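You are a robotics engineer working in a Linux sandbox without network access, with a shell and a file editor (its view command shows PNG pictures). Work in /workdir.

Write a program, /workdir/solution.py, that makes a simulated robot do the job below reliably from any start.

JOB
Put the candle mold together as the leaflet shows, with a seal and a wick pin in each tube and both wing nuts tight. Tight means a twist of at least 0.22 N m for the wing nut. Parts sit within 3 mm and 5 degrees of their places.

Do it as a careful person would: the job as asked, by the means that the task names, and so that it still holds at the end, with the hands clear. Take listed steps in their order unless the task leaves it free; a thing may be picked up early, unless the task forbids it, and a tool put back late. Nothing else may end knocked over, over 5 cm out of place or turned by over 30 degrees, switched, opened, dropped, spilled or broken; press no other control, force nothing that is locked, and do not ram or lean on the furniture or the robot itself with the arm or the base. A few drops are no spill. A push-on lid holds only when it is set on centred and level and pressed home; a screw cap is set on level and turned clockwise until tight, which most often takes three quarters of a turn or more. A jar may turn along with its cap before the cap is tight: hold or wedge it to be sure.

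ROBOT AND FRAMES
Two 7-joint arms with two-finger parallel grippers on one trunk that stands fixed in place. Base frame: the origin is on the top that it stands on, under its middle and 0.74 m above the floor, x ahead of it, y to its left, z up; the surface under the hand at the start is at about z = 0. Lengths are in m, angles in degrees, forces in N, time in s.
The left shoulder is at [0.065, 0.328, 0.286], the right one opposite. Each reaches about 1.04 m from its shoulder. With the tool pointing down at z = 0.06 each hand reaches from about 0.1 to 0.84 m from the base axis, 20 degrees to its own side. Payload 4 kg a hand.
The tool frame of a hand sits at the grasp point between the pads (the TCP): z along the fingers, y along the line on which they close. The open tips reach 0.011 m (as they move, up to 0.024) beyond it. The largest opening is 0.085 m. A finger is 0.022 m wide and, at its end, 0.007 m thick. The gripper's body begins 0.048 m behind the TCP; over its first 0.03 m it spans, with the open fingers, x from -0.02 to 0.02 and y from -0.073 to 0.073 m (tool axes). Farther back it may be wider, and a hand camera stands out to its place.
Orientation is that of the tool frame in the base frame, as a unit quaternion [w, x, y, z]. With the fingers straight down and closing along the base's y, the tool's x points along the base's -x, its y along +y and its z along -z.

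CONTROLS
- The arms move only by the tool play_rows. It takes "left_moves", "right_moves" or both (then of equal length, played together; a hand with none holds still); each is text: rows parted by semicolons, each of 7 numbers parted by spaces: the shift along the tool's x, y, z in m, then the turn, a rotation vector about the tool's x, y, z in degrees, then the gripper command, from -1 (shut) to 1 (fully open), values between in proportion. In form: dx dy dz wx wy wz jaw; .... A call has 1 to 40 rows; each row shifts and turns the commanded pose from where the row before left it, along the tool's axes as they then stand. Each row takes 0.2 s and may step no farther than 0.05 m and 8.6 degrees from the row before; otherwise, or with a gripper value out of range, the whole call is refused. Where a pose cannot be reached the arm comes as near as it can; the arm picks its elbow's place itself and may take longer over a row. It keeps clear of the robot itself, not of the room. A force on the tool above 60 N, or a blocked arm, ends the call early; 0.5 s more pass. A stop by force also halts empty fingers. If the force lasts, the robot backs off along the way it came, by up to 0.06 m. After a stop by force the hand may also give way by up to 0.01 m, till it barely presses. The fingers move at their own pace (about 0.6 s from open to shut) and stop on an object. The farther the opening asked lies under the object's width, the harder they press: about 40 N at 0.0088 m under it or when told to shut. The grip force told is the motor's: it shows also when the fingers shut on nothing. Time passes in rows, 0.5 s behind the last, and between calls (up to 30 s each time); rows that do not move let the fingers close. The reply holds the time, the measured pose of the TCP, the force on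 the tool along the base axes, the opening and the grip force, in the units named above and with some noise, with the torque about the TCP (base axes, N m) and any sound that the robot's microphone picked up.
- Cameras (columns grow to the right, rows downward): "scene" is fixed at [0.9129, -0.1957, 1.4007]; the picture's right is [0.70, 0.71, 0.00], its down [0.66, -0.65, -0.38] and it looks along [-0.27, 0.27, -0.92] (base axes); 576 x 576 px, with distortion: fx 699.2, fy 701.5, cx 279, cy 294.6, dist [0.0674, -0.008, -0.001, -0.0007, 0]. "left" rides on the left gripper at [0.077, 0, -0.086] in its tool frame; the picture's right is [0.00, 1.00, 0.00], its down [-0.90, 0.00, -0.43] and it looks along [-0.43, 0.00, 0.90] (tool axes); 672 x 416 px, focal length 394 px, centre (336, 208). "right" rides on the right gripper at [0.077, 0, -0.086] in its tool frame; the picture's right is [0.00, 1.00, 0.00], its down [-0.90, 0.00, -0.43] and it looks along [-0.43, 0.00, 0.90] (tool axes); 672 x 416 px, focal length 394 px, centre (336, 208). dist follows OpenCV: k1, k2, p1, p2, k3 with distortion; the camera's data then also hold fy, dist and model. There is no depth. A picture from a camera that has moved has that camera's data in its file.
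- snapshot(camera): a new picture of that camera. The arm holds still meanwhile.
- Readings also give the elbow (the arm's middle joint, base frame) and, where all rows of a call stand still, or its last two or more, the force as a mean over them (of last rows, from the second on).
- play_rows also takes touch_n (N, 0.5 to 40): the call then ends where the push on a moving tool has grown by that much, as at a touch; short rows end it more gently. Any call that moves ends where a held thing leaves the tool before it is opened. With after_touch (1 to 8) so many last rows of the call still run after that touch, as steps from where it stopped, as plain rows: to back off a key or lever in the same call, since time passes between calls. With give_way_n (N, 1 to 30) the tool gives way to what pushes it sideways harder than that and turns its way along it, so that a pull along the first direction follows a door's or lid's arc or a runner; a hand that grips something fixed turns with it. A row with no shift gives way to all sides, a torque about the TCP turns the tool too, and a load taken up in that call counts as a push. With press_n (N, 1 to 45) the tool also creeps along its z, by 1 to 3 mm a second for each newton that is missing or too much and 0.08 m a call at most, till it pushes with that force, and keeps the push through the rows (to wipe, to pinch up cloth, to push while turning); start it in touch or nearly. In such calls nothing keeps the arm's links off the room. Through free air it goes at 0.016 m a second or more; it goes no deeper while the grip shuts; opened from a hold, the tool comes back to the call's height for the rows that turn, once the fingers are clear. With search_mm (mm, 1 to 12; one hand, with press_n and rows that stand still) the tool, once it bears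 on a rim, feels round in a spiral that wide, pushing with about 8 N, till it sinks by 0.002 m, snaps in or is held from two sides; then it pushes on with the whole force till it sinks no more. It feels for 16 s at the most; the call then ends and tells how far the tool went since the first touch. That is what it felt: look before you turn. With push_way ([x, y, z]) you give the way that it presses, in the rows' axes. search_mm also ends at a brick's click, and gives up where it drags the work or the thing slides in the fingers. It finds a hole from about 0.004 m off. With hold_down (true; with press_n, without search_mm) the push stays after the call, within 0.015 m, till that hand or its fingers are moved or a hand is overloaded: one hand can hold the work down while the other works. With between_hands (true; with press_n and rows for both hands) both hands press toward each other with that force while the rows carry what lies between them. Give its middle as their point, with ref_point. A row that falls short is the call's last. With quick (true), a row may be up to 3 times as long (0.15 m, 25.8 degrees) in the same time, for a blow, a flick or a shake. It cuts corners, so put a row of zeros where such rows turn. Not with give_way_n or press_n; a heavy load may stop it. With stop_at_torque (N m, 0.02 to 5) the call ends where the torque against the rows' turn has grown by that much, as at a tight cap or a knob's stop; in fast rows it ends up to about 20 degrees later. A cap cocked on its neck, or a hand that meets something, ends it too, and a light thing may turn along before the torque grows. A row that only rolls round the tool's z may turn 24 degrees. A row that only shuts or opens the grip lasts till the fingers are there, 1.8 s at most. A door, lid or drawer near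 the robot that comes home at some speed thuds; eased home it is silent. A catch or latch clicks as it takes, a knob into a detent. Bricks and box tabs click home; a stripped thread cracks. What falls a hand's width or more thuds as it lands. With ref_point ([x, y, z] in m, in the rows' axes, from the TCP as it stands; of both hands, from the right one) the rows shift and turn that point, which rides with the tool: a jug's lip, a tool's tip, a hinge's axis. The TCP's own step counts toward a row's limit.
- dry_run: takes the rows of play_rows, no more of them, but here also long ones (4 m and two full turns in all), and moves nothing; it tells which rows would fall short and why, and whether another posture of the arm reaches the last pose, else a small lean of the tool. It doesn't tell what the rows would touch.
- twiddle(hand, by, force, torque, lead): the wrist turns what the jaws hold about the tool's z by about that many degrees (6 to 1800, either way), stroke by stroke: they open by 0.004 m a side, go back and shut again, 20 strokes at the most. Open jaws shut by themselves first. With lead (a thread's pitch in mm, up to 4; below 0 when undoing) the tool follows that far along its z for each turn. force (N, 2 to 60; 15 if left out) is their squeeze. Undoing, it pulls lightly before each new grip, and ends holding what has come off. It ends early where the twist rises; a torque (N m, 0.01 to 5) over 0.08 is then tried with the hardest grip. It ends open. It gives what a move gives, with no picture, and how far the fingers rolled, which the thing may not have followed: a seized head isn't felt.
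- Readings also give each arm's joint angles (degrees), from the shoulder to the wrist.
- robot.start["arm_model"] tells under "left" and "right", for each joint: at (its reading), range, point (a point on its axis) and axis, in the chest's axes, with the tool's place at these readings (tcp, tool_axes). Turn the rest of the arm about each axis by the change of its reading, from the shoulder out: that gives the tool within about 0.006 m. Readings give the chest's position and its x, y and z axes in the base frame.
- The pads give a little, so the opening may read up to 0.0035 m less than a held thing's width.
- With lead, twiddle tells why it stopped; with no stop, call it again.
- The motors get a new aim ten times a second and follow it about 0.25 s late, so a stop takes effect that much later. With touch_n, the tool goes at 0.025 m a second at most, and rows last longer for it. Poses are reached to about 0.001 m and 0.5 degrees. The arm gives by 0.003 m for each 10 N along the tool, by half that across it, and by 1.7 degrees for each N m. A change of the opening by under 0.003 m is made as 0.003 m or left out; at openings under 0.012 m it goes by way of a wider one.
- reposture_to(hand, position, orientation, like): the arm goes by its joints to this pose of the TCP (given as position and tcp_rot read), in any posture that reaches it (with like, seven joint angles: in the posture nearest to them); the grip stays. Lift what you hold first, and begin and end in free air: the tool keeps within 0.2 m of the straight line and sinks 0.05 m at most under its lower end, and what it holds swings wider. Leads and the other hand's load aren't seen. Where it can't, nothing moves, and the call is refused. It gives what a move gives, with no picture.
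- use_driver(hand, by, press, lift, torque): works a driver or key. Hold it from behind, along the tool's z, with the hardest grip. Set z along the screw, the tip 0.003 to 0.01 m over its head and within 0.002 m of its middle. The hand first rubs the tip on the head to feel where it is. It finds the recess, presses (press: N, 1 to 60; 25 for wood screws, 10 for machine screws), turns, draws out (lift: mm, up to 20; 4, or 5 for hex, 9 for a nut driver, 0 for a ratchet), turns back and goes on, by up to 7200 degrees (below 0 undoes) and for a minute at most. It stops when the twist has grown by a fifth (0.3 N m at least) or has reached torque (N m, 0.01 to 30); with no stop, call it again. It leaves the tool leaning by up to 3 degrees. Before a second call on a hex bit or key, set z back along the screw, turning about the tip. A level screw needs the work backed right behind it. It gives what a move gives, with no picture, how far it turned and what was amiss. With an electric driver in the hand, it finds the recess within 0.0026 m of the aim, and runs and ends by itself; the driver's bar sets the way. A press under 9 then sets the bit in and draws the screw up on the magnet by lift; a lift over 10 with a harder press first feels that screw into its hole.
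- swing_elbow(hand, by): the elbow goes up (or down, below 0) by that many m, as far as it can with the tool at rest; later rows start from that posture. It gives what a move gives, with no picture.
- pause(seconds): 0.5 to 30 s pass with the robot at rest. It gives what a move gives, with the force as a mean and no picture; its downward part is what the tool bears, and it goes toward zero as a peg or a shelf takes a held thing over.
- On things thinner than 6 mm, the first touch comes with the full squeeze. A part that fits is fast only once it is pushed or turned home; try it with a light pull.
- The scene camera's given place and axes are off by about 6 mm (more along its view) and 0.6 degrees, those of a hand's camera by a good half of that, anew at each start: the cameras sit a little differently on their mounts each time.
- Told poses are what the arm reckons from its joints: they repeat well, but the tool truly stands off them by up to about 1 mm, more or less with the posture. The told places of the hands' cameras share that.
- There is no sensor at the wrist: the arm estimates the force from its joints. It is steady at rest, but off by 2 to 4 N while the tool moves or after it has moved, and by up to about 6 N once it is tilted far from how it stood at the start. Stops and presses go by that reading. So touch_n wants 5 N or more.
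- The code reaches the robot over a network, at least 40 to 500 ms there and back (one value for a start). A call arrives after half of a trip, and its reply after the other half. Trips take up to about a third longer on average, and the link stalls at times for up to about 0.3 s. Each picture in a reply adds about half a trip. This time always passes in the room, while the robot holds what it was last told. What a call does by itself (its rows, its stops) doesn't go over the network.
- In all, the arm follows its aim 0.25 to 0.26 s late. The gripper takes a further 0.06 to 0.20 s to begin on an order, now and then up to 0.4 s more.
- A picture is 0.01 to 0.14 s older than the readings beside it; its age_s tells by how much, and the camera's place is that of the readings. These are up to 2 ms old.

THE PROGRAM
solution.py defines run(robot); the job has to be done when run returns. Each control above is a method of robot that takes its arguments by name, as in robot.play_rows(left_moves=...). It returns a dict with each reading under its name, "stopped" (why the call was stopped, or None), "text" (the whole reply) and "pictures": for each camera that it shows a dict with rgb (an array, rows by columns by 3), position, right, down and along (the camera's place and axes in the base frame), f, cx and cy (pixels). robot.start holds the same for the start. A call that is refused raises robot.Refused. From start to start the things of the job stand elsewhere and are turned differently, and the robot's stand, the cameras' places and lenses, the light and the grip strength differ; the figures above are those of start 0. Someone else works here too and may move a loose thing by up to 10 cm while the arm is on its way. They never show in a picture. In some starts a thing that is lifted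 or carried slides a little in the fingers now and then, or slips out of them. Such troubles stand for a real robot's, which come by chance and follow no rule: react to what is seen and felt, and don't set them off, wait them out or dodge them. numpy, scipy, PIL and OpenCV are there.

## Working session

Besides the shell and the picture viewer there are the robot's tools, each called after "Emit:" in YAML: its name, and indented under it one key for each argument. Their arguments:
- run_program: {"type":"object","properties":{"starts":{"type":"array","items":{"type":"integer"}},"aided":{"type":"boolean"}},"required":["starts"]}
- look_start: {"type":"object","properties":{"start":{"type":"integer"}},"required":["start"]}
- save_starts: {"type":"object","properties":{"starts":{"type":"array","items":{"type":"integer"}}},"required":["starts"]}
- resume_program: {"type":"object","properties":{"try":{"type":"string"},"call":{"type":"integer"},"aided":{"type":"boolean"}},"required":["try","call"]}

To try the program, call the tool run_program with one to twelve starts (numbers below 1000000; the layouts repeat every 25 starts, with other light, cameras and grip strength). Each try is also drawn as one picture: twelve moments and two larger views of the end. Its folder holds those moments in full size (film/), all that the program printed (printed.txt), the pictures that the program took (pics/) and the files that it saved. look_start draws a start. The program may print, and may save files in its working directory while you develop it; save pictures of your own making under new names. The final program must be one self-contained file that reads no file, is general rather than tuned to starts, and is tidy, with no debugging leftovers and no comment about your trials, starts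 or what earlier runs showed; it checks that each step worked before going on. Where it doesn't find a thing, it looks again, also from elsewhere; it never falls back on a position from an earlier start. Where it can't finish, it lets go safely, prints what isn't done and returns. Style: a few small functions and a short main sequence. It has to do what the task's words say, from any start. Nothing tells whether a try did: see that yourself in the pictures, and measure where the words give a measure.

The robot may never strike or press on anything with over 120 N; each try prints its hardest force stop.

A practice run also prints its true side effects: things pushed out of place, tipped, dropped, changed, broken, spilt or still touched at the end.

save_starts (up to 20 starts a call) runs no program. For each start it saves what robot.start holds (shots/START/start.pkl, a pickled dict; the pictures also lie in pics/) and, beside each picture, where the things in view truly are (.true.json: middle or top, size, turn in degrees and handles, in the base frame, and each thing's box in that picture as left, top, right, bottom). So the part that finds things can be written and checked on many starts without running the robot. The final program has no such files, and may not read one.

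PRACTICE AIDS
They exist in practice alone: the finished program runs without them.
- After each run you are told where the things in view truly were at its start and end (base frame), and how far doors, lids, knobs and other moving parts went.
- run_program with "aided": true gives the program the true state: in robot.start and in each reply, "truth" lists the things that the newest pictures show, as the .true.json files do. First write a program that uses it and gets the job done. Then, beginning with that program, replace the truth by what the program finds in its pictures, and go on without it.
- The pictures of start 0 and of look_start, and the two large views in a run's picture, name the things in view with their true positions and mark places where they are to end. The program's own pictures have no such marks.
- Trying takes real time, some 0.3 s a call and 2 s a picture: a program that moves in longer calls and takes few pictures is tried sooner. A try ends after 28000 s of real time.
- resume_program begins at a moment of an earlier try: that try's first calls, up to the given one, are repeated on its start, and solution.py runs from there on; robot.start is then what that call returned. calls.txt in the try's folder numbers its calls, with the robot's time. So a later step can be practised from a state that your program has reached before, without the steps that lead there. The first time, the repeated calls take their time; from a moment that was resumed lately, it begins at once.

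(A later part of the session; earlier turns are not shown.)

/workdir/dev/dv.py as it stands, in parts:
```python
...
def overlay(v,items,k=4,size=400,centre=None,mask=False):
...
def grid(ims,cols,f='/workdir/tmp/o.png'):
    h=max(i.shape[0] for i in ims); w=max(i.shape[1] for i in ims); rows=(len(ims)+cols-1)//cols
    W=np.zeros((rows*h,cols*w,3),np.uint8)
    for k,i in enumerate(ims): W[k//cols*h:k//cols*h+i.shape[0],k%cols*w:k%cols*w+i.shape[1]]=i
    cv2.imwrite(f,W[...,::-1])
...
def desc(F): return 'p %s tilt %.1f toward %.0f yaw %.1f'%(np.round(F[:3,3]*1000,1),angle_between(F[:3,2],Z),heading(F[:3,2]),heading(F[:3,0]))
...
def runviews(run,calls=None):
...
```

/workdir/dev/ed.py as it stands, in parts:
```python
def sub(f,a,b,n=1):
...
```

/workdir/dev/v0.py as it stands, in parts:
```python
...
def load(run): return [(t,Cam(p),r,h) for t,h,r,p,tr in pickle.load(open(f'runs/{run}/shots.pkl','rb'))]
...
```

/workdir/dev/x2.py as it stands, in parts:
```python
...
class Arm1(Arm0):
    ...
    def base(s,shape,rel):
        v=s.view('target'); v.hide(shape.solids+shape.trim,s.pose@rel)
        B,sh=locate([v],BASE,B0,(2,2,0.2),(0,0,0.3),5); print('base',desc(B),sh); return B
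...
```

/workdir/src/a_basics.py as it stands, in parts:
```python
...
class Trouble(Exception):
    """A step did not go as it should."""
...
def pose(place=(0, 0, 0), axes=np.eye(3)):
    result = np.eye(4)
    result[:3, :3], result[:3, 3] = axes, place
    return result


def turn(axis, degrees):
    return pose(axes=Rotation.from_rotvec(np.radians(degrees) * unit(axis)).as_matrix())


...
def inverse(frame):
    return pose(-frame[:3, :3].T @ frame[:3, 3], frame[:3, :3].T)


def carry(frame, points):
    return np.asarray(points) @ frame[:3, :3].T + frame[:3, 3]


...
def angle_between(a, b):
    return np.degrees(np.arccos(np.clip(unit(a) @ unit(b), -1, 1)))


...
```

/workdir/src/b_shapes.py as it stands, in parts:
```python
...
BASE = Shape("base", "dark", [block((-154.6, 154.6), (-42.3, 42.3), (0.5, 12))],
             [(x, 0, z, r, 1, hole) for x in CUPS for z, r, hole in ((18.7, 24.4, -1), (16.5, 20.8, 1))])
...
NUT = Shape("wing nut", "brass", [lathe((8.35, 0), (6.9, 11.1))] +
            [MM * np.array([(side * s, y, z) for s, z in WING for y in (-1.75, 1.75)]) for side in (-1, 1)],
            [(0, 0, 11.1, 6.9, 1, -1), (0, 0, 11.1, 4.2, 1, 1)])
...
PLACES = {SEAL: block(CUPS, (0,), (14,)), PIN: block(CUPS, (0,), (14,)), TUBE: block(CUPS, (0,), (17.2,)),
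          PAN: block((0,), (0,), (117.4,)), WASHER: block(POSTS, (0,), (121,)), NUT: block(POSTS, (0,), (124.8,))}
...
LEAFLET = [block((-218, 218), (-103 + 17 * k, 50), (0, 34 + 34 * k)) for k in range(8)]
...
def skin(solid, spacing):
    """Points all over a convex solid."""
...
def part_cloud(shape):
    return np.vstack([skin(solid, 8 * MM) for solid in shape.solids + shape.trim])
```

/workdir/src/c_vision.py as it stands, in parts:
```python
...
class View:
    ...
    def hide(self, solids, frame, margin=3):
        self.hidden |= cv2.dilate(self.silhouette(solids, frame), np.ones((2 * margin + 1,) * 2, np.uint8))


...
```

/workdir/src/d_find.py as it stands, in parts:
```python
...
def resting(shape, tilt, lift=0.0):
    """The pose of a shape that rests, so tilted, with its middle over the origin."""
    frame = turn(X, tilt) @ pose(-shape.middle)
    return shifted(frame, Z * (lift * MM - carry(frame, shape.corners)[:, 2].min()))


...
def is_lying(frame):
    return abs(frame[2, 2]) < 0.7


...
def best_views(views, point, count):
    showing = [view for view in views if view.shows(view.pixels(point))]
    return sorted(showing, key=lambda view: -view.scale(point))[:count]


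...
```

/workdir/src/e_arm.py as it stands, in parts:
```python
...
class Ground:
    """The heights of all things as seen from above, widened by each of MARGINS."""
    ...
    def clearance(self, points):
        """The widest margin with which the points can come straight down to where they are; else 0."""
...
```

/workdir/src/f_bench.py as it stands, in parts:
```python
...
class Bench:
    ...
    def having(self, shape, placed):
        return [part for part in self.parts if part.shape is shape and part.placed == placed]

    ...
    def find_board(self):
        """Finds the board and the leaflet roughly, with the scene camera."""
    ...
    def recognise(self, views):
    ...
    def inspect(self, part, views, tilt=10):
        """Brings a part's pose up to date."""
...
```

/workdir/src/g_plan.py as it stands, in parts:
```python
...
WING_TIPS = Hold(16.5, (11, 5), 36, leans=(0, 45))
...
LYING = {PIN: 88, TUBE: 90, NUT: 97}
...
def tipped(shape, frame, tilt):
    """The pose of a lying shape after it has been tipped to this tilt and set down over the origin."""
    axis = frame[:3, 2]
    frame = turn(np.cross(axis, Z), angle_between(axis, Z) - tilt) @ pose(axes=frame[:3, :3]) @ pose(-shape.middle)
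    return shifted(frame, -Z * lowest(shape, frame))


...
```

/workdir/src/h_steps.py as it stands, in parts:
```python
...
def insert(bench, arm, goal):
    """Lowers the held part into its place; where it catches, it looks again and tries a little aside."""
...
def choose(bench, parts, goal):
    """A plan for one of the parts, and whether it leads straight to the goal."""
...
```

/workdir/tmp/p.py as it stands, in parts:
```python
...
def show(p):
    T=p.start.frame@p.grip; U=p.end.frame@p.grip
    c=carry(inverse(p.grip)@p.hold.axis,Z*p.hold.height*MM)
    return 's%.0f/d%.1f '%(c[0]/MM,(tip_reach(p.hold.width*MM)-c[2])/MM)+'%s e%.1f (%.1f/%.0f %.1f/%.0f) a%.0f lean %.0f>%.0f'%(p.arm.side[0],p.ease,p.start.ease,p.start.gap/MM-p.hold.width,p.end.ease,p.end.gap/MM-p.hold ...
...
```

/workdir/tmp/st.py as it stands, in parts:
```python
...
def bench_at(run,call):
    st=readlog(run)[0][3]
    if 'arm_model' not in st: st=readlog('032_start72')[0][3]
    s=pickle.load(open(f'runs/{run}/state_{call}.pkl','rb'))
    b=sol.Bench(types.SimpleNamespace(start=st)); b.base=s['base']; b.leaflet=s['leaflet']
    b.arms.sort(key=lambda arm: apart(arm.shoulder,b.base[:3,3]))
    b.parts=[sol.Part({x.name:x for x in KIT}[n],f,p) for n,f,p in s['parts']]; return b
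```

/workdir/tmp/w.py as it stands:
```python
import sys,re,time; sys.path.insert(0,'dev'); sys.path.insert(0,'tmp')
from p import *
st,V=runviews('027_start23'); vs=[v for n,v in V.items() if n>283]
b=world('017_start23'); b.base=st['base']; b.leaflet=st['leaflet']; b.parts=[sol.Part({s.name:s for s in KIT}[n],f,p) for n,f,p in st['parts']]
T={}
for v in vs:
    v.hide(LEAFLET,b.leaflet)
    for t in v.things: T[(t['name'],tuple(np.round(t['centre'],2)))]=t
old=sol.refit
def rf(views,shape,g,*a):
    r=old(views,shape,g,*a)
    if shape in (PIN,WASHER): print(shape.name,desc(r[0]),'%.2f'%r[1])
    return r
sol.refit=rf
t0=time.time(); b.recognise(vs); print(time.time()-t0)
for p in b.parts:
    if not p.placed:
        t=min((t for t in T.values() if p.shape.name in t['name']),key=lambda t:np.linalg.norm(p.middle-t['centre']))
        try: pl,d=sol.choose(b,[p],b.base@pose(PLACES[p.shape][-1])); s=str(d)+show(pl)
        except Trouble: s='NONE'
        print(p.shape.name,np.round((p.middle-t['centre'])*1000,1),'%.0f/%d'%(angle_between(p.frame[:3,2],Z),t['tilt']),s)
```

```bash
cd /workdir && cat dev/mk.sh dev/w.py dev/s.sh dev/ed.py dev/dv.py tmp/st.py; ls runs | tail -12; ls runs/035_start93 | head -30; cat runs/035_start93/printed.txt | tail -30
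```

```text
#!/bin/bash
# mk.sh [run call [later call]]: dev build, optionally resuming from a saved state
cd /workdir
cat src/*.py dev/h.py dev/w.py > solution.py
if [ -n "$1" ]; then echo "STATE=(${3:-$2},'$(base64 -w0 runs/$1/state_$2.pkl)')" >> solution.py; fi
if [ -n "$3" ]; then echo "DOUBT=True" >> solution.py; fi
python -m pyflakes solution.py 2>/dev/null | head; python -c "import ast;ast.parse(open('solution.py').read())"


# ================= dev instrumentation
_NAMES={SEAL:'rubber seal',PIN:'wick pin',TUBE:'mold tube',PAN:'pouring pan',WASHER:'fiber washer',NUT:'wing nut'}
_G={}
def _t(): r=_G['robot']; return '#%d %.0fs'%(r.n,r.last['time_s'])
def _true(shape,frame):
    tr=_G['robot'].truth
    tr=[u for u in (tr['things'] if isinstance(tr,dict) else tr or []) if u['name']==_NAMES.get(shape)]
    if not tr: return ''
    c=carry(frame,shape.middle); u=min(tr,key=lambda u:np.linalg.norm(c-u['centre']))
    return 'err %s tilt %.1f/%s'%(np.round((c-u['centre'])*1000,1),angle_between(frame[:3,2],Z),u['tilt'])
def _wrap(owner,name,after,before=None):
    old=owner[name] if isinstance(owner,dict) else getattr(owner,name)
    def new(*a,**k):
        m=before(*a,**k) if before else None
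        try: r=old(*a,**k)
        except Trouble as e:
            log(_t(),' '+name,'TROUBLE',e); raise
        txt=after(r,m,*a,**k)
        if txt is not None: log(_t(),' '+name,txt)
        return r
    new.__name__=name
    owner.__setitem__(name,new) if isinstance(owner,dict) else setattr(owner,name,new)
def _plan(r,m,*a):
    p,direct=r; T=p.start.frame@p.grip; U=p.end.frame@p.grip
    c=carry(inverse(p.grip)@p.hold.axis,Z*p.hold.height*MM)
    return 's%.0f/d%.1f '%(c[0]/MM,(tip_reach(p.hold.width*MM)-c[2])/MM)+'%s %s %s e%.1f (%.1f/%.0f %.1f/%.0f) a%.0f lean %.0f>%.0f roll %.0f>%.0f at %s'%(p.part.shape.name,'direct' if direct else 'DOWN%d%s'%(angle_between(p.end.frame[:3,2],Z),'R'*p.hold.rough),p.arm.side[0],p.ease,p.start.ease,p.start.gap/MM-p.hold.width,p.end.ease,p.end.gap/MM-p.hold.width,angle_between(p.grip[:3,2],-Z),angle_between(T[:3,2],-Z),angle_between(U[:3,2],-Z),p.arm.polar(T)[5],p.arm.polar(U)[5],np.round(p.part.middle,3))
def _state(bench,*a):
    _G['bench']=bench; n=_G['robot'].n
    st=dict(k=_G.get('k',0),base=bench.base,leaflet=bench.leaflet,parts=[(p.shape.name,p.frame,p.placed) for p in bench.parts],arms=[{k:v for k,v in a.__dict__.items() if k not in('robot','load','plan')} for a in bench.arms])
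    _pickle.dump(st,open('state_%d.pkl'%n,'wb')); log(_t(),'=====',*[getattr(x,'name',x) for x in a])
def _rel(a,b): return 'd %s r %s'%(np.round((b-a)[:3,3]*1000,1),np.round(rotation_between(a,b),1))
def _instrument():
    g=globals()
    old=first_good
    def fg(fits): _G['fits']=[round(float(s),2) for _,s in fits]; return old(fits)
    g['first_good']=fg
    oldl=locate
    def lo(*a,**k): r=oldl(*a,**k); _G['share']=r[1]; return r
    g['locate']=lo
    oldp=persist
    def pe(step,bench,*things):
        _G['k']=_G.get('k',0)+1
        if _G['k']<_G.get('skip',0): return
        if UNTIL and _G['k']>UNTIL: raise Trouble('UNTIL')
        _state(bench,_G['k'],step.__name__,getattr(things[0],'shape',things[0])); return oldp(step,bench,*things)
    g['persist']=pe
    _wrap(g,'choose',_plan)
    _wrap(Bench,'inspect',lambda r,m,b,p,v,**k:'n%d %s %.2f moved %s %s'%(len(v),_G.get('fits'),_G['share'],_rel(m,p.frame),_true(p.shape,p.frame)),lambda b,p,*a,**k:p.frame.copy())
    _wrap(Bench,'recognise',lambda r,m,b,v:'%d views: '%len(v)+' '.join('%s %d'%(s.name,len(b.having(s,False))) for s in KIT))
    _wrap(Bench,'calibrate',lambda r,m,b,a,v:'%s n%d base %s corr %s'%(a.side,len(v),desc(r),_rel(np.eye(4),a.correction)))
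    _wrap(g,'grasp',lambda r,m,b,p:'width %.1f tool err %s'%(p.arm.opening*1000,_rel(p.part.frame@p.grip,p.arm.pose)))
    _wrap(g,'check_load',lambda r,m,a:'%s w %.1f grip %s %s'%(_G['fits'],a.opening*1000,'d %s r %s'%(np.round((a.grip-m)[:3,3]*1000,1),np.round(rotation_between(inverse(m),inverse(a.grip)),1)),_true(a.load.shape,a.pose@a.grip)),lambda a:a.grip.copy())
    _wrap(g,'offset_of_mold',lambda r,m,*a:'%s %.2f'%(np.round(r*1000,1),_G['share']))
    _wrap(Arm,'feel',lambda r,m,a,goal,**k:None if not k and not a.stopped and abs(r)<.0015 else '%s above %.1f xy %s F %s %s'%(k,r*1000,np.round((a.pose-goal)[:2,3]*1000,1),a.force,'touch' if a.stopped else ''))
    _wrap(Arm,'travel',lambda r,m,a,goal,gr:None if apart(a.pose[:3,3],goal[:3,3])<.004 and np.linalg.norm(rotation_between(a.pose,goal))<1.5 else 'SHORT %s %s'%(_rel(goal,a.pose),_G['robot'].last[a.side+'_joint angles']))
    _wrap(g,'fit_in_place',lambda r,m,v,shape,goal:'%s n%d %.2f '%(shape.name,len(v),max(_G['fits']))+('NONE' if r is None else 'd %s %s'%(np.round((r-goal)[:3,3]*1000,1),_true(shape,r))))
    _wrap(g,'start_thread',lambda r,m,a:str(r)+' '+desc(a.pose))
    for name in ('stroke','screw_tight'): _wrap(g,name,lambda r,m,a,*x:'%s '%(r and round(r))+desc(a.pose)+' w %.1f F %s T %s'%(a.opening*1000,a.force,_G['robot'].last[a.side+'_torque']))
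    _wrap(g,'rub',lambda r,m,a,rad:'%.1f z %.1f>%.1f xy %s F %s %s'%(rad*1000,m[2,3]*1000,a.pose[2,3]*1000,np.round((a.pose-m)[:2,3]*1000,1),a.force,a.stopped),lambda a,rad:a.pose.copy())
    _wrap(Bench,'look_again',lambda r,m,b:'%.2f %s'%(_G['share'],_rel(m,b.base)),lambda b:b.base.copy())
    _wrap(g,'set_down',lambda *a:'')
    _wrap(g,'back_off',lambda *a:'')
    for name in ('insert','press_home','install','tighten','straighten'): _wrap(g,name,lambda *a:None)
_run=run
STATE=None; LIMIT=7; UNTIL=0; DOUBT=False
def run(robot):
    robot=_G['robot']=Spy(robot,STATE[0] if STATE else 0); _instrument()
    if STATE:
        import base64
        st=_pickle.loads(base64.b64decode(STATE[1]))
        def init(b,robot):
            b.robot=robot; b.base=st['base']; b.leaflet=st['leaflet']; b.parts=[Part({s.name:s for s in KIT}[n],f,p) for n,f,p in st['parts']]; b.arms=[]; b.in_doubt=DOUBT
            for d in st['arms']:
                a=Arm.__new__(Arm); a.__dict__.update(d); a.robot=robot; a.load=a.plan=None; a.angles=d.get('angles',[0]*7); b.arms.append(a); DOUBT and a.read(robot.start)
            for a,o in (b.arms,b.arms[::-1]): a.mishaps=[]; a.obstacles=np.vstack([balls(*MAST,.03,30),o.body(o.home())])
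        Bench.__init__=init; uw=Arm.unwind; Arm.unwind=lambda a:None; Bench.get_bearings=lambda b:setattr(Arm,'unwind',uw)
        _G['skip']=st.get('k',11)
    bo=back_off
    def limited(*a):
        _G['troubles']=_G.get('troubles',0)+1
        if _G['troubles']>LIMIT: raise RuntimeError('too many troubles')
        bo(*a)
    globals()['back_off']=limited
    try: _run(robot)
    except Exception: log(_tb.format_exc()); print('CRASH',_tb.format_exc()[-400:])
    log(_t(),'END cpu %.0f'%_time.process_time())
    if 'bench' in _G: _state(_G['bench'],'end')
#!/bin/bash
# s.sh RUN [from] : compact dev log
sed -e 's/; the commanded pose.*//' -e 's/play_rows stopped: stopped in //' -e "s/{'force': \([0-9]*\), 'pace': [0-9.]*}/f\1/" -e 's/\[ */[/g' -e 's/ *\]/]/g' -e 's/  */ /g' -e 's/-\?0\.\([] ]\)/0\1/g' /workdir/runs/$1/dev.txt | grep -v "force on the tool changed" | awk '!($3=="choose" && seen[$4 $5 $6 $7 $8 $9]++)' | cut -c1-190
def sub(f,a,b,n=1):
    f={'a':'src/a_basics.py','b':'src/b_shapes.py','c':'src/c_vision.py','d':'src/d_find.py','e':'src/e_arm.py','f':'src/f_bench.py','g':'src/g_plan.py','h':'src/h_steps.py','w':'dev/w.py'}.get(f,f)
    s=open(f).read()
    if isinstance(a,tuple):
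        i=s.index(a[0]); j=s.index(a[1],i) if a[1] else len(s); s=s[:i]+b+s[j:]
    else:
        assert s.count(a)>=1,(f,a); s=s.replace(a,b) if n==0 else s.replace(a,b,n)
    open(f,'w').write(s)
import sys,pickle,json,os,glob
sys.path.insert(0,'/workdir/dev')
def load_src(*names):
    g={'__name__':'sol'}
    import types; m=types.ModuleType('sol'); sys.modules['sol']=m
    for f in sorted(glob.glob('/workdir/src/*.py')):
        if not names or os.path.basename(f)[0] in names: exec(compile(open(f).read(),f,'exec'),m.__dict__)
    return m
sol=load_src(*os.environ.get('SRC','').split()); globals().update({k:v for k,v in sol.__dict__.items() if not k.startswith('__')})
np.set_printoptions(precision=4,suppress=True,linewidth=160)
def toolpose(r,h):
    w,x,y,z=r[h+'_tcp_rot']; return pose(r[h+'_position'],Rotation.from_quat([x,y,z,w]).as_matrix())
def shots(run,corr=None):
    out=[]
    for t,h,r,p,tr in pickle.load(open(f'/workdir/runs/{run}/shots.pkl','rb')):
        v=View(p,correction=np.eye(4) if not corr else corr[h]); v.tag=t; v.h=h; v.r=r; v.truth=tr; v.tool=toolpose(r,h)
        v.hide(finger_solids(r[h+'_gripper_width']),v.tool); out.append(v)
    return out
def overlay(v,items,k=4,size=400,centre=None,mask=False):
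    if centre is None: centre=v.pixels(carry(items[0][1],items[0][0].solids[0].mean(0)))
    if np.isscalar(size): size=(size,size)
    o=np.array(size)/2-np.array(centre)*k
    rgb=v.rgb.clip(0,255).astype(np.uint8).copy()
    if mask: rgb[v.hidden>0,2]=160
    im=cv2.warpAffine(rgb,np.float32([[k,0,o[0]],[0,k,o[1]]]),tuple(size),flags=cv2.INTER_CUBIC)
    for sh,F in items:
        P,n,outer=contour(v,sh,F)
        for u in v.pixels(carry(F,P))*k+o:
            cv2.circle(im,(int(u[0]*16),int(u[1]*16)),12 if k>1.5 else 6,(0,255,255),-1,cv2.LINE_AA,4)
    return im
def grid(ims,cols,f='/workdir/tmp/o.png'):
    h=max(i.shape[0] for i in ims); w=max(i.shape[1] for i in ims); rows=(len(ims)+cols-1)//cols
    W=np.zeros((rows*h,cols*w,3),np.uint8)
    for k,i in enumerate(ims): W[k//cols*h:k//cols*h+i.shape[0],k%cols*w:k%cols*w+i.shape[1]]=i
    cv2.imwrite(f,W[...,::-1])
def label(im,t): cv2.putText(im,t,(3,14),0,.45,(255,255,0),1,cv2.LINE_AA); return im
def rect(v,F,a,b,ra,rb,k=10,g=2,lab=2):
    s=np.arange(ra[0],ra[1],1/k); t=np.arange(rb[0],rb[1],1/k)
    P=carry(F,MM*(s[None,:,None]*a+t[:,None,None]*b))
    im=cv2.remap(v.rgb.clip(0,255).astype(np.uint8),v.pixels(P).astype(np.float32),None,cv2.INTER_CUBIC); ov=im.copy()
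    for q in range(-400,400,g):
        x=int(round((q-ra[0])*k)); y=int(round((q-rb[0])*k))
        cv2.line(ov,(x,0),(x,9999),(0,255,255),1); cv2.line(ov,(0,y),(9999,y),(0,255,255),1)
    im=cv2.addWeighted(im,.75,ov,.25,0)
    for q in range(-400,400,g*lab):
        x=int(round((q-ra[0])*k)); y=int(round((q-rb[0])*k))
        cv2.putText(im,str(q),(x+1,12),0,.4,(255,0,255),1); cv2.putText(im,str(q),(1,y-1),0,.4,(255,0,255),1)
    return im
def desc(F): return 'p %s tilt %.1f toward %.0f yaw %.1f'%(np.round(F[:3,3]*1000,1),angle_between(F[:3,2],Z),heading(F[:3,2]),heading(F[:3,0]))
def readlog(run):
    from PIL import Image
    d=glob.glob(f'/workdir/runs/{run}')[0]; out=[]
    with open(d+'/log.pkl','rb') as f:
        while True:
            try: out.append(pickle.load(f))
            except Exception: break
    files=sorted(glob.glob(d+'/pics/*.png'),key=lambda f:int(os.path.basename(f).split('_')[0])); k=0
    first=[f for f in files if os.path.basename(f).startswith('000_')]; rest=[f for f in files if f not in first]
    if out[0][0]: k=len(out[0][3]['pictures'])
    for n,name,args,r in out:
        if not isinstance(r,dict): continue
        for cam,p in r['pictures'].items():
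            if name=='start':
                f=d+f'/pics/000_{cam}.png'
                if not os.path.exists(f): continue
            else:
                while k<len(rest) and not rest[k].endswith(cam+'.png'): k+=1
                if k>=len(rest): continue
                f=rest[k]; k+=1
            p['rgb']=np.array(Image.open(f).convert('RGB')); p['file']=f
    return out
def alltruth(log):
    T=[]
    for n,name,args,r in log:
        tr=r.get('truth') if isinstance(r,dict) else None
        for t in (tr['things'] if isinstance(tr,dict) else tr or []):
            if not any(u['name']==t['name'] and np.linalg.norm(np.subtract(u['centre'],t['centre']))<.004 for u in T): T.append(t)
    return T
SURVEYS=['017_start%d'%s for s in (0,2,4,5,6,7,9,10,13,15,16,23)]
def survey(run):
    import types
    log=readlog(run); S=types.SimpleNamespace(log=log,truth=alltruth(log),views={'left':[],'right':[],'scene':[]})
    st=log[0][3]; S.arms={h:sol.Arm(types.SimpleNamespace(start=st),h) for h in ('left','right')}
    for n,name,args,r in log:
        if isinstance(r,dict) and 'left_position' in r: last=r
        if name=='snapshot':
            h=args['camera']; p=r['pictures'][h]
            if h=='scene': v=View(p,white_balance(p))
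            else:
                v=View(p,S.arms[h].tint); v.hide(finger_solids(last[h+'_gripper_width']),v.told@inverse(S.arms[h].mount))
            v.n=n; S.views[h].append(v)
    return S
def calibrate0(views,base,spread):
    def seen_by(view):
        return lambda n: view.frame@inverse(nudge(n[:6]))@inverse(view.frame)@base@nudge([*n[6:9],0,0,n[9]])
    n,share=adjust([(v,BASE,seen_by(v)) for v in views],[.004]*3+[.006]*3+spread,12)
    for v in views: v.frame=v.frame@nudge(n[:6])
    return nudge(n[:6]),base@nudge([*n[6:9],0,0,n[9]])
def prepared(run):
    S=survey(run); sv=S.views['scene']
    sc,B=sweep(sv,BOARD_MARKS,pose([.5,.0,.009]),(.4,.5),.008,np.arange(0,360,3))[0]
    sl,L=sweep(sv,LEAFLET_MARKS,pose([*B[:2,3],0])@turn(Z,heading(sv[0].eye-B[:3,3])+90),(.45,.45),.007,np.arange(-110,111,3))[0]
    V=S.views['left'][:5]
    sc,B1=sweep(V,BOARD_MARKS,B,(.05,.05),.004,np.arange(-6,7))[0]
    C,S.B=calibrate0(V,B1,[.01,.01,.0005,.02]); S.L=S.B@inverse(B)@L; S.B0=B; S.B1=B1
    for v in S.views['left']: v.frame=v.told@C; v.hide(LEAFLET,S.L)
    S.V=S.views['left']
    C,S.B=calibrate0(S.V,S.B,[.01,.01,.0005,.02]); S.C=C
    def floor(P):
        q=carry(inverse(S.B),P); return np.where((abs(q[...,0])<.4)&(abs(q[...,1]+.03)<.14),S.B[2,3],S.B[2,3]-.009)
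    S.floor=floor
    return S
NAMES={SEAL:'rubber seal',PIN:'wick pin',TUBE:'mold tube',PAN:'pouring pan',WASHER:'fiber washer',NUT:'wing nut'}
def runviews(run,calls=None):
    log=readlog(run); st=pickle.load(open(sorted(glob.glob(f'/workdir/runs/{run}/state_*.pkl'))[0],'rb')); A={a['side']:a for a in st['arms']}; V={}; last=None; truth=None
    for n,name,args,r in log:
        if not isinstance(r,dict): continue
        if 'left_gripper_width' in r: last=r
        if name=='snapshot' and args['camera']!='scene' and (calls is None or n in calls):
            h=args['camera']; v=View(r['pictures'][h],A[h]['tint'],A[h]['correction']); v.tool=v.told@inverse(A[h]['mount']); v.hide(finger_solids(last[h+'_gripper_width']),v.tool)
            tr=r.get('truth'); v.things=tr['things'] if isinstance(tr,dict) else tr or []; V[n]=v
    return st,V
import sys,time; sys.path.insert(0,'dev'); sys.path.insert(0,'tmp')
from p import *
def bench_at(run,call):
    st=readlog(run)[0][3]
    if 'arm_model' not in st: st=readlog('032_start72')[0][3]
    s=pickle.load(open(f'runs/{run}/state_{call}.pkl','rb'))
    b=sol.Bench(types.SimpleNamespace(start=st)); b.base=s['base']; b.leaflet=s['leaflet']
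    b.arms.sort(key=lambda arm: apart(arm.shoulder,b.base[:3,3]))
    b.parts=[sol.Part({x.name:x for x in KIT}[n],f,p) for n,f,p in s['parts']]; return b
032_start66
032_start67
032_start69
032_start72
033_start67
034_start72
035_start76
035_start89
035_start90
035_start92
035_start93
035_start98
calls.txt
dev.txt
film
film.png
log.pkl
pics
printed.txt
solution.py
state_1194.pkl
state_149.pkl
Trying again: the seal is not where it was.
Trying again: something is in the left hand's way.
Trying again: the seal is not where it was.
Trying again: the seal is not where it was.
Trying again: the seal is not where it was.
Trying again: something is in the left hand's way.
Trying again: something is in the left hand's way.
CRASH                                                                              ~~~~^^^^^^^^^^^^^^^^^^^^
  File "solution.py", line 1653, in persist
    back_off(bench)
    ~~~~~~~~^^^^^^^
  File "solution.py", line 1792, in limited
    if _G['troubles']>LIMIT: raise RuntimeError('too many troubles')
                             ^^^^^^^^^^^^^^^^^^^^^^^^^^^^^^^^^^^^^^^
RuntimeError: too many troubles
```

View /workdir/runs/035_start93/film.png

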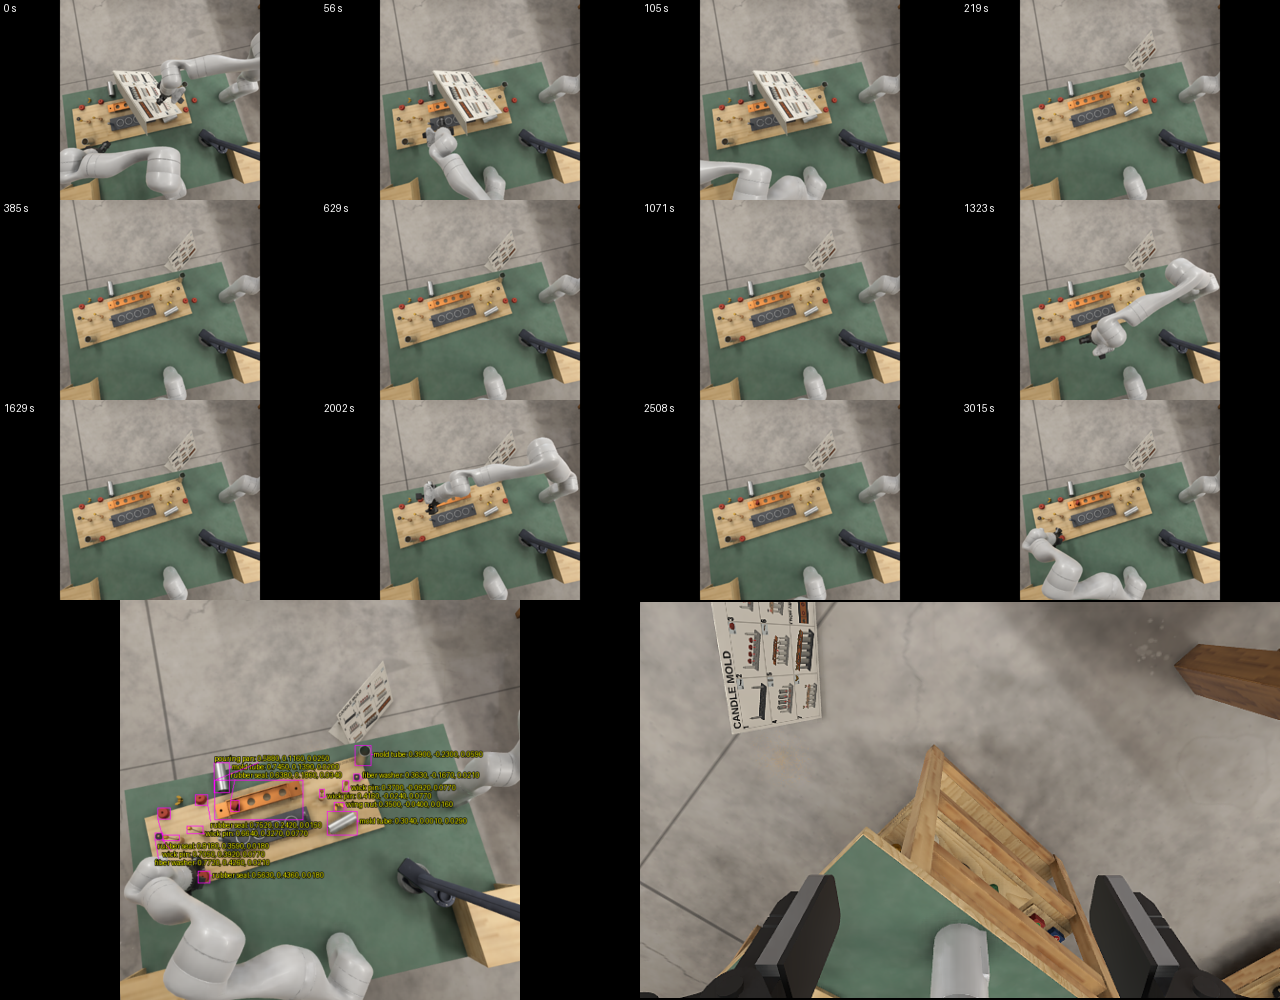

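```bash
cd /workdir && ls runs/035_start93/pics | head -20; ls runs/035_start93/film; dev/s.sh 035_start93 | head -30; cat tmp/p.py | head -30
```

```text
000_left.json
000_left.png
000_right.json
000_right.png
000_scene.json
000_scene.png
007_scene.json
007_scene.png
010_right.json
010_right.png
012_right.json
012_right.png
015_right.json
015_right.png
018_right.json
018_right.png
021_right.json
021_right.png
025_left.json
025_left.png
00_0s.png
01_56s.png
02_105s.png
03_219s.png
04_385s.png
05_629s.png
06_1071s.png
07_1323s.png
08_1629s.png
09_2002s.png
10_2508s.png
11_3015s.png
#28 72s calibrate left n5 base p [474.7 212.5 7.9] tilt 0.0>0 yaw 50.9 corr d [-4.1 -1. 1.4] r [-0.1 0.4 0]
#56 116s calibrate left n19 base p [475. 212.8 7.9] tilt 0.0>0 yaw 50.7 corr d [-2.2 -1.3 1.5] r [-0.1 0 0.1]
#56 116s calibrate right n5 base p [476.3 213.3 7.9] tilt 0.0>0 yaw 50.5 corr d [-0.9 -5.1 -4.4] r [0 0 0]
#56 116s recognise 19 views: seal 4 wick pin 3 tube 2 pan 0 washer 2 wing nut 1
#85 193s travel SHORT d [0.1 11.9 29.4] r [-3.3 -1.5 0.5] [14.6, 13.6, -32.1, 88.8, 8.3, 76.3, 97.7]
#86 193s recognise 33 views: seal 4 wick pin 3 tube 2 pan 1 washer 2 wing nut 1
#87 219s travel SHORT d [12.7 -11.4 5.8] r [-3. 1.7 -0.8] [-58.5, 21.9, 39.7, 61.1, -11.4, 99.2, 9.6]
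#115 268s recognise 47 views: seal 4 wick pin 3 tube 2 pan 0 washer 2 wing nut 1
#144 342s travel SHORT d [248. 55.6 0.4] r [-24.5 -40.5 46.3] [83.7, 11.5, -27.2, 104.0, 29.6, 105.1, -90.0]
#149 348s recognise 61 views: seal 3 wick pin 3 tube 2 pan 0 washer 1 wing nut 1
#149 348s ===== 1 install seal
#149 348s choose s0/d3.8 seal DOWN0 l e7.6 (3.8/16 3.8/16) a0 lean 0>0 roll -0>1 at [0.228 -0.076 0.017]
#150 385s travel SHORT d [-4.3 1.9 3.2] r [-0.2 0 0.1] [-70.3, 19.5, 24.9, 62.6, -8.1, 99.5, 7.4]
#154 397s inspect TROUBLE the seal is not where it was
#154 397s install TROUBLE the seal is not where it was
#160 405s back_off 
#164 410s fit_in_place seal n2 0.00 NONE
#193 462s recognise 14 views: seal 4 wick pin 1 tube 4 pan 0 washer 2 wing nut 2
#223 531s recognise 28 views: seal 4 wick pin 1 tube 4 pan 0 washer 2 wing nut 2
#252 602s recognise 42 views: seal 4 wick pin 1 tube 3 pan 0 washer 2 wing nut 2
#282 679s travel SHORT d [246.3 56.2 -0.3] r [-24.6 -40.4 45.5] [90.8, 11.1, -19.3, 104.2, 29.1, 104.3, -88.3]
#287 686s recognise 56 views: seal 4 wick pin 1 tube 3 pan 0 washer 2 wing nut 2
#287 686s look_again 0.09 d [0 0 0] r [0 0 0]
#287 686s choose s0/d3.8 seal DOWN0 l e7.5 (3.7/16 3.8/16) a0 lean 1>0 roll -16>3 at [0.219 -0.17 0.007]
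#292 738s inspect n2 [0.99, 0.99] 0.97 moved d [-0.3 -0.2 2.1] r [0.8 0.3 -0.3] err [-0.8 1.3 -0.3] tilt 0.0/0
#295 755s inspect n1 [1.0] 1.00 moved d [0 -1.1 0] r [0 0 -1.5] err [-0.8 0.2 -0.3] tilt 0.0/0
#298 761s grasp width 33.7 tool err d [0.5 0.2 0.6] r [0.4 0.2 0.4]
#303 780s feel f6 above 2.8 xy [-0.1 -0.6] F [-2. -3.7 5.5] 
#305 784s set_down 
#309 791s inspect n2 [0.99, 0.99] 0.98 moved d [-1.1 1.2 0] r [0 0 0.4] err [-0.9 0.7 -1.3] tilt 0.0/0
import sys,time; sys.path.insert(0,'dev')
from dv import *
import types
from multiprocessing import Pool
def world(run):
    st,B,L,parts=pickle.load(open('tmp/world_%s.pkl'%run,'rb'))
    from PIL import Image
    b=sol.Bench(types.SimpleNamespace(start=st)); b.base=B; b.leaflet=L
    b.arms.sort(key=lambda arm: apart(arm.shoulder,b.base[:3,3]))
    b.parts=[sol.Part({s.name:s for s in KIT}[n],f) for n,f in parts]; return b
def show(p):
    T=p.start.frame@p.grip; U=p.end.frame@p.grip
    c=carry(inverse(p.grip)@p.hold.axis,Z*p.hold.height*MM)
    return 's%.0f/d%.1f '%(c[0]/MM,(tip_reach(p.hold.width*MM)-c[2])/MM)+'%s e%.1f (%.1f/%.0f %.1f/%.0f) a%.0f lean %.0f>%.0f'%(p.arm.side[0],p.ease,p.start.ease,p.start.gap/MM-p.hold.width,p.end.ease,p.end.gap/MM-p.hold.width,angle_between(p.grip[:3,2],-Z),angle_between(T[:3,2],-Z),angle_between(U[:3,2],-Z))
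def one(run):
    b=world(run); out=run; t=time.time()
    for shape,places in PLACES.items():
        out+='\n  %-8s'%shape.name
        for place in places:
            for k in range(4):
                try: p,direct=sol.choose(b,b.having(shape,False),b.base@pose(place))
                except Trouble as e: out+=' | NONE(%d)'%len(b.having(shape,False)); break
                out+=' | '+('' if direct else 'DOWN%d%s '%(angle_between(p.end.frame[:3,2],Z),'R'*p.hold.rough))+(show(p) if p.ease<5 else p.arm.side[0])
                p.part.frame=p.end.frame if direct else at_rest(shape,p.end.frame,b.floor(shape)); p.part.placed=direct
                if direct: break
    return out+'\n %.0fs'%(time.time()-t)
if __name__=='__main__':
  with Pool(2) as p:
    for t in p.map(one,sys.argv[1:] or SURVEYS): print(t)
```

```bash
cd /workdir && cat > tmp/lf.py <<'E'
import sys; sys.path.insert(0,'dev'); sys.path.insert(0,'tmp')
from st import *
F=pickle.load(open('tmp/firsts.pkl','rb')); 
for r in ('035_start76','035_start89','035_start90','035_start92','035_start93','035_start98'):
    F[r]=(r,min(int(f.split('_')[-1][:-4]) for f in glob.glob(f'runs/{r}/state_*.pkl')))
for k,(run,call) in F.items():
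    s=pickle.load(open(f'runs/{run}/state_{call}.pkl','rb'))
    g=sol.Ground([carry(s['leaflet'],x) for x in LEAFLET])
    rel=inverse(s['base'])@s['leaflet']
    d=cdist(carry(s['leaflet'],skin(LEAFLET[0],.008))[:,:2],carry(s['base'],part_cloud(BASE))[:,:2]).min()
    print(k,run,g.clearance(carry(s['base'],part_cloud(BASE))),'dist %.3f'%d,desc(rel))
E
python tmp/lf.py
```

```text
0 031_start50 0.024 dist 0.094 p [-36.8 244.7  -9. ] tilt 0.0 toward 0 yaw 2.4
13 024_start13 0.024 dist 0.104 p [ 38.4 253.9  -9. ] tilt 0.0 toward 0 yaw -2.1
2 026_start27 0.024 dist 0.086 p [-61.1 231.7  -9. ] tilt 0.0 toward 0 yaw 0.1
23 024_start23 0.024 dist 0.091 p [ 37.4 244.8  -9. ] tilt 0.0 toward 0 yaw -4.0
4 024_start4 0.024 dist 0.072 p [-35.8 228.1  -9. ] tilt 0.0 toward 0 yaw -3.0
5 024_start5 0.024 dist 0.089 p [  3.5 236.8  -9. ] tilt 0.0 toward 0 yaw -0.8
7 026_start32 0.024 dist 0.100 p [-52.  247.5  -9. ] tilt 0.0 toward 0 yaw 1.2
8 026_start33 0.024 dist 0.092 p [  6.5 241.7  -9. ] tilt 0.0 toward 0 yaw -1.7
24 026_start49 0.024 dist 0.081 p [ 13.9 239.   -9. ] tilt 0.0 toward 0 yaw -5.1
1 028_start1 0.024 dist 0.101 p [-12.2 247.2  -9. ] tilt 0.0 toward 0 yaw -0.4
10 028_start10 0.024 dist 0.102 p [ -1.  250.9  -9. ] tilt 0.0 toward 0 yaw 1.4
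21 028_start21 0.024 dist 0.094 p [-36.3 248.7  -9. ] tilt 0.0 toward 0 yaw 4.2
15 028_start40 0.024 dist 0.080 p [-48.4 234.   -9. ] tilt 0.0 toward 0 yaw 4.6
3 031_start53 0.024 dist 0.089 p [ 20.6 238.6  -9. ] tilt 0.0 toward 0 yaw -1.6
6 031_start56 0.024 dist 0.096 p [ 29.4 245.9  -9. ] tilt 0.0 toward 0 yaw -2.1
11 031_start61 0.024 dist 0.082 p [-54.3 244.2  -9. ] tilt 0.0 toward 0 yaw -4.4
9 032_start59 0.024 dist 0.084 p [ 31.3 233.3  -9.1] tilt 0.0 toward 0 yaw -1.9
14 032_start64 0.024 dist 0.089 p [-17.1 238.8  -9.1] tilt 0.0 toward 0 yaw -1.3
16 032_start66 0.024 dist 0.083 p [-25.9 230.3  -9.2] tilt 0.0 toward 0 yaw -0.6
17 032_start67 0.024 dist 0.089 p [-37.7 235.1  -8.7] tilt 0.0 toward 0 yaw -0.2
19 032_start69 0.024 dist 0.081 p [-28.7 227.6  -8.9] tilt 0.0 toward 0 yaw 0.6
22 032_start72 0.024 dist 0.091 p [ -5.  243.5  -9.1] tilt 0.0 toward 0 yaw 2.6
035_start76 035_start76 0.024 dist 0.090 p [-10.6 243.3  -8.9] tilt 0.0 toward 0 yaw 3.0
035_start89 035_start89 0.024 dist 0.086 p [-20.9 237.   -9. ] tilt 0.0 toward 0 yaw -1.9
035_start90 035_start90 0.024 dist 0.090 p [-32.5 240.5  -9.1] tilt 0.0 toward 0 yaw -1.5
035_start92 035_start92 0.024 dist 0.091 p [-43.4 237.1  -8.9] tilt 0.0 toward 0 yaw 0.6
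035_start93 035_start93 0.0 dist 0.000 p [ -53.  -144.2   -9.1] tilt 0.0 toward 0 yaw -76.3
035_start98 035_start98 0.024 dist 0.092 p [ 41.8 241.3  -9. ] tilt 0.0 toward 0 yaw -1.9
```

View /workdir/runs/035_start93/pics/007_scene.png

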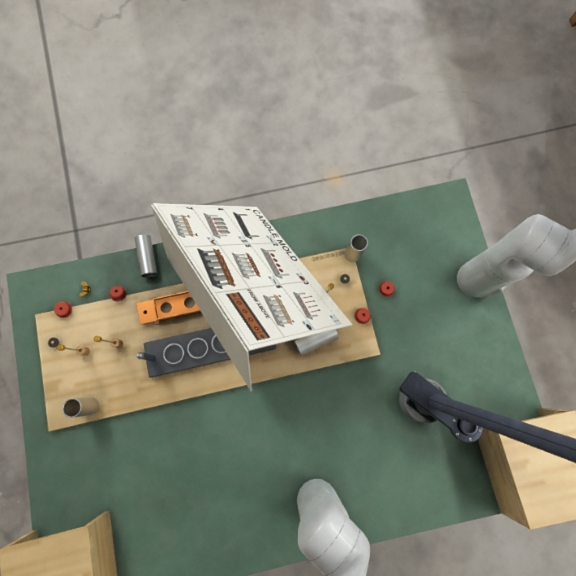

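```bash
cd /workdir && PYTHONPATH=dev python - <<'E'
from ed import sub
# upside-down nut
sub('d','NUT: ((98, 0), (114, 0), (0, 0))}','NUT: ((98, 0), (114, 0), (0, 0), (180, 0))}')
sub('d','''    if shape is NUT and guess[2, 2] > 0.9:
''','''    if shape is NUT and abs(guess[2, 2]) > 0.9:
''')
sub('d','''def is_lying(frame):
    return abs(frame[2, 2]) < 0.7
''','''def is_lying(frame):
    return abs(frame[2, 2]) < 0.7


def is_upright(frame):
    return frame[2, 2] >= 0.7
''')
sub('g','''    if not is_lying(nut.frame):
        return WING_TIPS''','''    if is_upright(nut.frame):
        return WING_TIPS''')
sub('g','''    """The pose of a lying shape after it has been tipped to this tilt and set down over the origin."""
    axis = frame[:3, 2]
    frame = turn(np.cross(axis, Z), angle_between(axis, Z) - tilt) @ pose(axes=frame[:3, :3]) @ pose(-shape.middle)
''','''    """The pose of a shape after it has been tipped to this tilt and set down over the origin."""
    axis = frame[:3, 2]
    hinge = np.cross(axis, Z) if is_lying(frame) else frame[:3, 0]
    frame = turn(hinge, angle_between(axis, Z) - tilt) @ pose(axes=frame[:3, :3]) @ pose(-shape.middle)
''')
sub('g','''    if shape is NUT and is_lying(part.frame):
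        rests = [tipped(NUT, part.frame, tilt) for tilt in (LYING[NUT], angle_between(part.frame[:3, 2], Z))]
''','''    if shape is NUT and not is_upright(part.frame):
        rests = [tipped(NUT, part.frame, tilt) for tilt in (LYING[NUT], min(angle_between(part.frame[:3, 2], Z), 135))]
''')
# leaflet
sub('f','''    def floor(self, shape):''','''    def meets_leaflet(self, points):
        return not Ground([carry(self.leaflet, solid) for solid in LEAFLET]).clearance(np.reshape(points, (-1, 3)))

    def floor(self, shape):''')
sub('f','''        self.find_board()
        (near''','''        self.find_board()
        if self.meets_leaflet(carry(self.base, part_cloud(BASE))):
            raise Trouble("the leaflet lies over the mold")
        (near''')
sub('f','''                    if len(known) < count and all(np.linalg.norm(part.middle - other.middle) > 0.022 for other in known):
''','''                    is_new = all(np.linalg.norm(part.middle - other.middle) > 0.022 for other in known)
                    if len(known) < count and is_new and not self.meets_leaflet(part.middle):
''')
E
dev/s.sh 035_start92 | sed -n '/#779/,/#900/p' | head -50; dev/s.sh 035_start89 | grep -n "recognise\|TROUBLE\|=====\|look_again" | head -60
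```

```text
#779 1484s fit_in_place wing nut n1 0.72 d [0.5 -0.1 1.6] err [-0.5 0.1 1.3] tilt 0.0/0
#779 1484s ===== 25 install wing nut
#779 1484s choose s-0/d-1.8 wing nut DOWN129R l e1.9 (3.6/16 2.8/16) a129 lean 0>0 roll -40>-31 at [0.574 0.373 0.014]
#783 1493s inspect n2 [0.8, 0.79] 0.79 moved d [0.3 -0.1 -0.1] r [0.1 -0.3 0.3] err [209.1 339.8 -130.8] tilt 129.7/0
#786 1503s inspect n1 [0.87] 0.87 moved d [-0.4 0.1 0.4] r [0.3 0.6 -0.1] err [208.8 339.9 -130.4] tilt 129.7/0
#789 1508s feel f6 above 4.1 xy [0.2 0.3] F [-0.3 3.5 2.6] touch
#791 1510s grasp width 17.9 tool err d [0.3 -0.4 -1.7] r [0.1 0.1 -0.1]
#795 1525s feel f6 above 1.2 xy [0.2 -0.6] F [-0.2 3.7 2.5] 
#797 1527s set_down 
#801 1533s inspect TROUBLE the wing nut is not where it was
#801 1533s install TROUBLE the wing nut is not where it was
#807 1539s back_off 
#811 1544s fit_in_place wing nut n2 0.09 NONE
#839 1581s recognise 14 views: seal 0 wick pin 0 tube 0 pan 0 washer 0 wing nut 0
#869 1632s recognise 28 views: seal 0 wick pin 0 tube 0 pan 0 washer 0 wing nut 0
#898 1680s recognise 42 views: seal 0 wick pin 0 tube 0 pan 0 washer 0 wing nut 0
#929 1725s recognise 56 views: seal 0 wick pin 0 tube 0 pan 0 washer 0 wing nut 0
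#929 1725s look_again 0.79 d [0 0 0] r [0 0 -0.1]
#929 1725s choose TROUBLE no loose part of this kind is in sight and within reach
#929 1725s install TROUBLE no loose part of this kind is in sight and within reach
#935 1733s back_off 
#940 1746s fit_in_place wing nut n2 0.10 NONE
#968 1781s recognise 14 views: seal 0 wick pin 0 tube 0 pan 0 washer 0 wing nut 0
#998 1834s recognise 28 views: seal 0 wick pin 0 tube 0 pan 0 washer 0 wing nut 0
#1027 1880s recognise 42 views: seal 0 wick pin 0 tube 0 pan 0 washer 0 wing nut 0
#1058 1925s recognise 56 views: seal 0 wick pin 0 tube 0 pan 0 washer 0 wing nut 0
#1058 1925s look_again 0.80 d [0.1 0 0] r [0 0 0]
#1058 1925s install TROUBLE no loose part of this kind is in sight and within reach
#1064 1932s back_off 
#1069 1946s fit_in_place wing nut n2 0.08 NONE
#1097 1981s recognise 14 views: seal 0 wick pin 0 tube 0 pan 0 washer 0 wing nut 0
#1128 2035s recognise 28 views: seal 0 wick pin 0 tube 0 pan 0 washer 0 wing nut 0
#1157 2081s recognise 42 views: seal 0 wick pin 0 tube 0 pan 0 washer 0 wing nut 0
#1188 2126s recognise 56 views: seal 0 wick pin 0 tube 0 pan 0 washer 0 wing nut 0
#1188 2126s look_again 0.79 d [-0.1 0.1 0] r [0 0 0]
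#1188 2126s install TROUBLE no loose part of this kind is in sight and within reach
#1194 2134s back_off 
#1199 2148s fit_in_place wing nut n2 0.08 NONE
#1228 2184s recognise 14 views: seal 0 wick pin 0 tube 0 pan 0 washer 0 wing nut 0
#1258 2237s recognise 28 views: seal 0 wick pin 0 tube 0 pan 0 washer 0 wing nut 0
#1287 2285s recognise 42 views: seal 0 wick pin 0 tube 0 pan 0 washer 0 wing nut 0
#1318 2329s recognise 56 views: seal 0 wick pin 0 tube 0 pan 0 washer 0 wing nut 0
#1318 2329s look_again 0.78 d [-0.1 -0.1 0] r [0 0 0]
#1318 2329s install TROUBLE no loose part of this kind is in sight and within reach
Traceback (most recent call last):
 File "solution.py", line 1651, in persist
 return step(bench, *things)
 File "solution.py", line 1726, in new
 try: r=old(*a,**k)
 ~~~^^^^^^^^
4:#59 132s recognise 19 views: seal 4 wick pin 4 tube 3 pan 1 washer 2 wing nut 2
5:#89 200s recognise 33 views: seal 4 wick pin 4 tube 3 pan 1 washer 2 wing nut 2
6:#120 278s recognise 47 views: seal 4 wick pin 4 tube 4 pan 1 washer 2 wing nut 2
7:#120 278s ===== 1 install seal
17:#143 347s ===== 2 install seal
30:#172 403s ===== 3 install seal
40:#195 452s ===== 4 install seal
51:#217 500s ===== 5 press_home seal
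56:#229 530s ===== 6 press_home seal
60:#238 556s ===== 7 press_home seal
64:#246 580s ===== 8 press_home seal
68:#254 604s ===== 9 install wick pin
78:#275 649s ===== 10 install wick pin
88:#296 692s ===== 11 install wick pin
98:#317 736s ===== 12 install wick pin
99:#317 736s choose TROUBLE no loose part of this kind is in sight and within reach
100:#317 736s install TROUBLE no loose part of this kind is in sight and within reach
103:#356 805s recognise 14 views: seal 0 wick pin 1 tube 3 pan 1 washer 2 wing nut 2
104:#387 874s recognise 28 views: seal 0 wick pin 1 tube 3 pan 1 washer 2 wing nut 2
105:#418 948s recognise 42 views: seal 0 wick pin 1 tube 3 pan 1 washer 2 wing nut 2
106:#452 1022s recognise 56 views: seal 0 wick pin 1 tube 3 pan 1 washer 2 wing nut 2
107:#452 1022s look_again 0.69 d [0.2 -0.1 0] r [0 0 0]
117:#474 1094s ===== 13 install tube
127:#497 1138s ===== 14 install tube
137:#522 1186s ===== 15 install tube
146:#546 1233s ===== 16 install tube
147:#546 1233s install TROUBLE no loose part of this kind is in sight and within reach
150:#585 1294s recognise 14 views: seal 0 wick pin 0 tube 1 pan 1 washer 2 wing nut 2
151:#585 1294s look_again 0.72 d [0.1 0.1 0] r [0 0 -0.1]
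166:#634 1412s ===== 17 straighten wick pin
169:#645 1437s ===== 18 straighten wick pin
173:#659 1464s ===== 19 straighten wick pin
176:#670 1491s ===== 20 straighten wick pin
179:#680 1510s ===== 21 install pan
192:#709 1560s ===== 22 install washer
202:#731 1607s ===== 23 install washer
213:#753 1652s ===== 24 install wing nut
243:#887 1976s ===== 25 install wing nut
274:#1019 2302s ===== 26 tighten wing nut
282:#1035 2333s ===== 27 tighten wing nut
290:#1055 2379s ===== 28 tighten wing nut
298:#1078 2422s ===== 29 tighten wing nut
306:#1105 2479s ===== 30 straighten wick pin
309:#1116 2502s ===== 31 straighten wick pin
312:#1125 2517s ===== 32 straighten wick pin
317:#1145 2559s ===== 33 straighten wick pin
321:#1155 2583s ===== end
```

```bash
cd /workdir && cat > tmp/u1.py <<'E'
import sys; sys.path.insert(0,'dev'); sys.path.insert(0,'tmp')
from st import *
run='035_start92'
b=bench_at(run,779)
st,V=runviews(run,set(range(798,840)))
for v in V.values(): v.hide(LEAFLET,b.leaflet)
print(list(V))
nut=b.having(NUT,False)[0]
views=[v for n,v in V.items() if n>811]
t=time.time(); b.recognise(views); print(time.time()-t)
for p in b.having(NUT,False): print(desc(p.frame),p.middle)
nut=b.having(NUT,False)[0]
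close=[v for n,v in V.items() if n<=801]
keep=nut.frame.copy()
nut.frame=pose([.54,.011,.009])@resting(NUT,114)
b.inspect(nut,close); print('inspect',desc(nut.frame))
t=time.time()
p,d=sol.choose(b,[nut],b.base@pose(PLACES[NUT][1])); print(d,show(p),desc(p.end.frame),p.hold.rough,p.hold.width,time.time()-t)
grid([overlay(v,[(NUT,nut.frame)],5,300) for v in close+best_views(views,nut.middle,2)],4)
E
python tmp/u1.py
```

```text
[799, 801, 809, 811, 813, 815, 817, 819, 821, 823, 825, 827, 829, 831, 833, 835, 837, 839]
2.287923574447632
p [539.5  10.4  30.8] tilt 180.0 toward 167 yaw 110.6 [0.5395 0.0104 0.0199]
inspect p [539.5  10.3  30.8] tilt 180.0 toward -141 yaw 110.8
False s-4/d1.3 l e4.0 (3.4/16 2.0/16) a172 lean 8>38 p [570.4  40.3  25.7] tilt 135.0 toward 51 yaw -39.2 False 36 4.582842588424683
```

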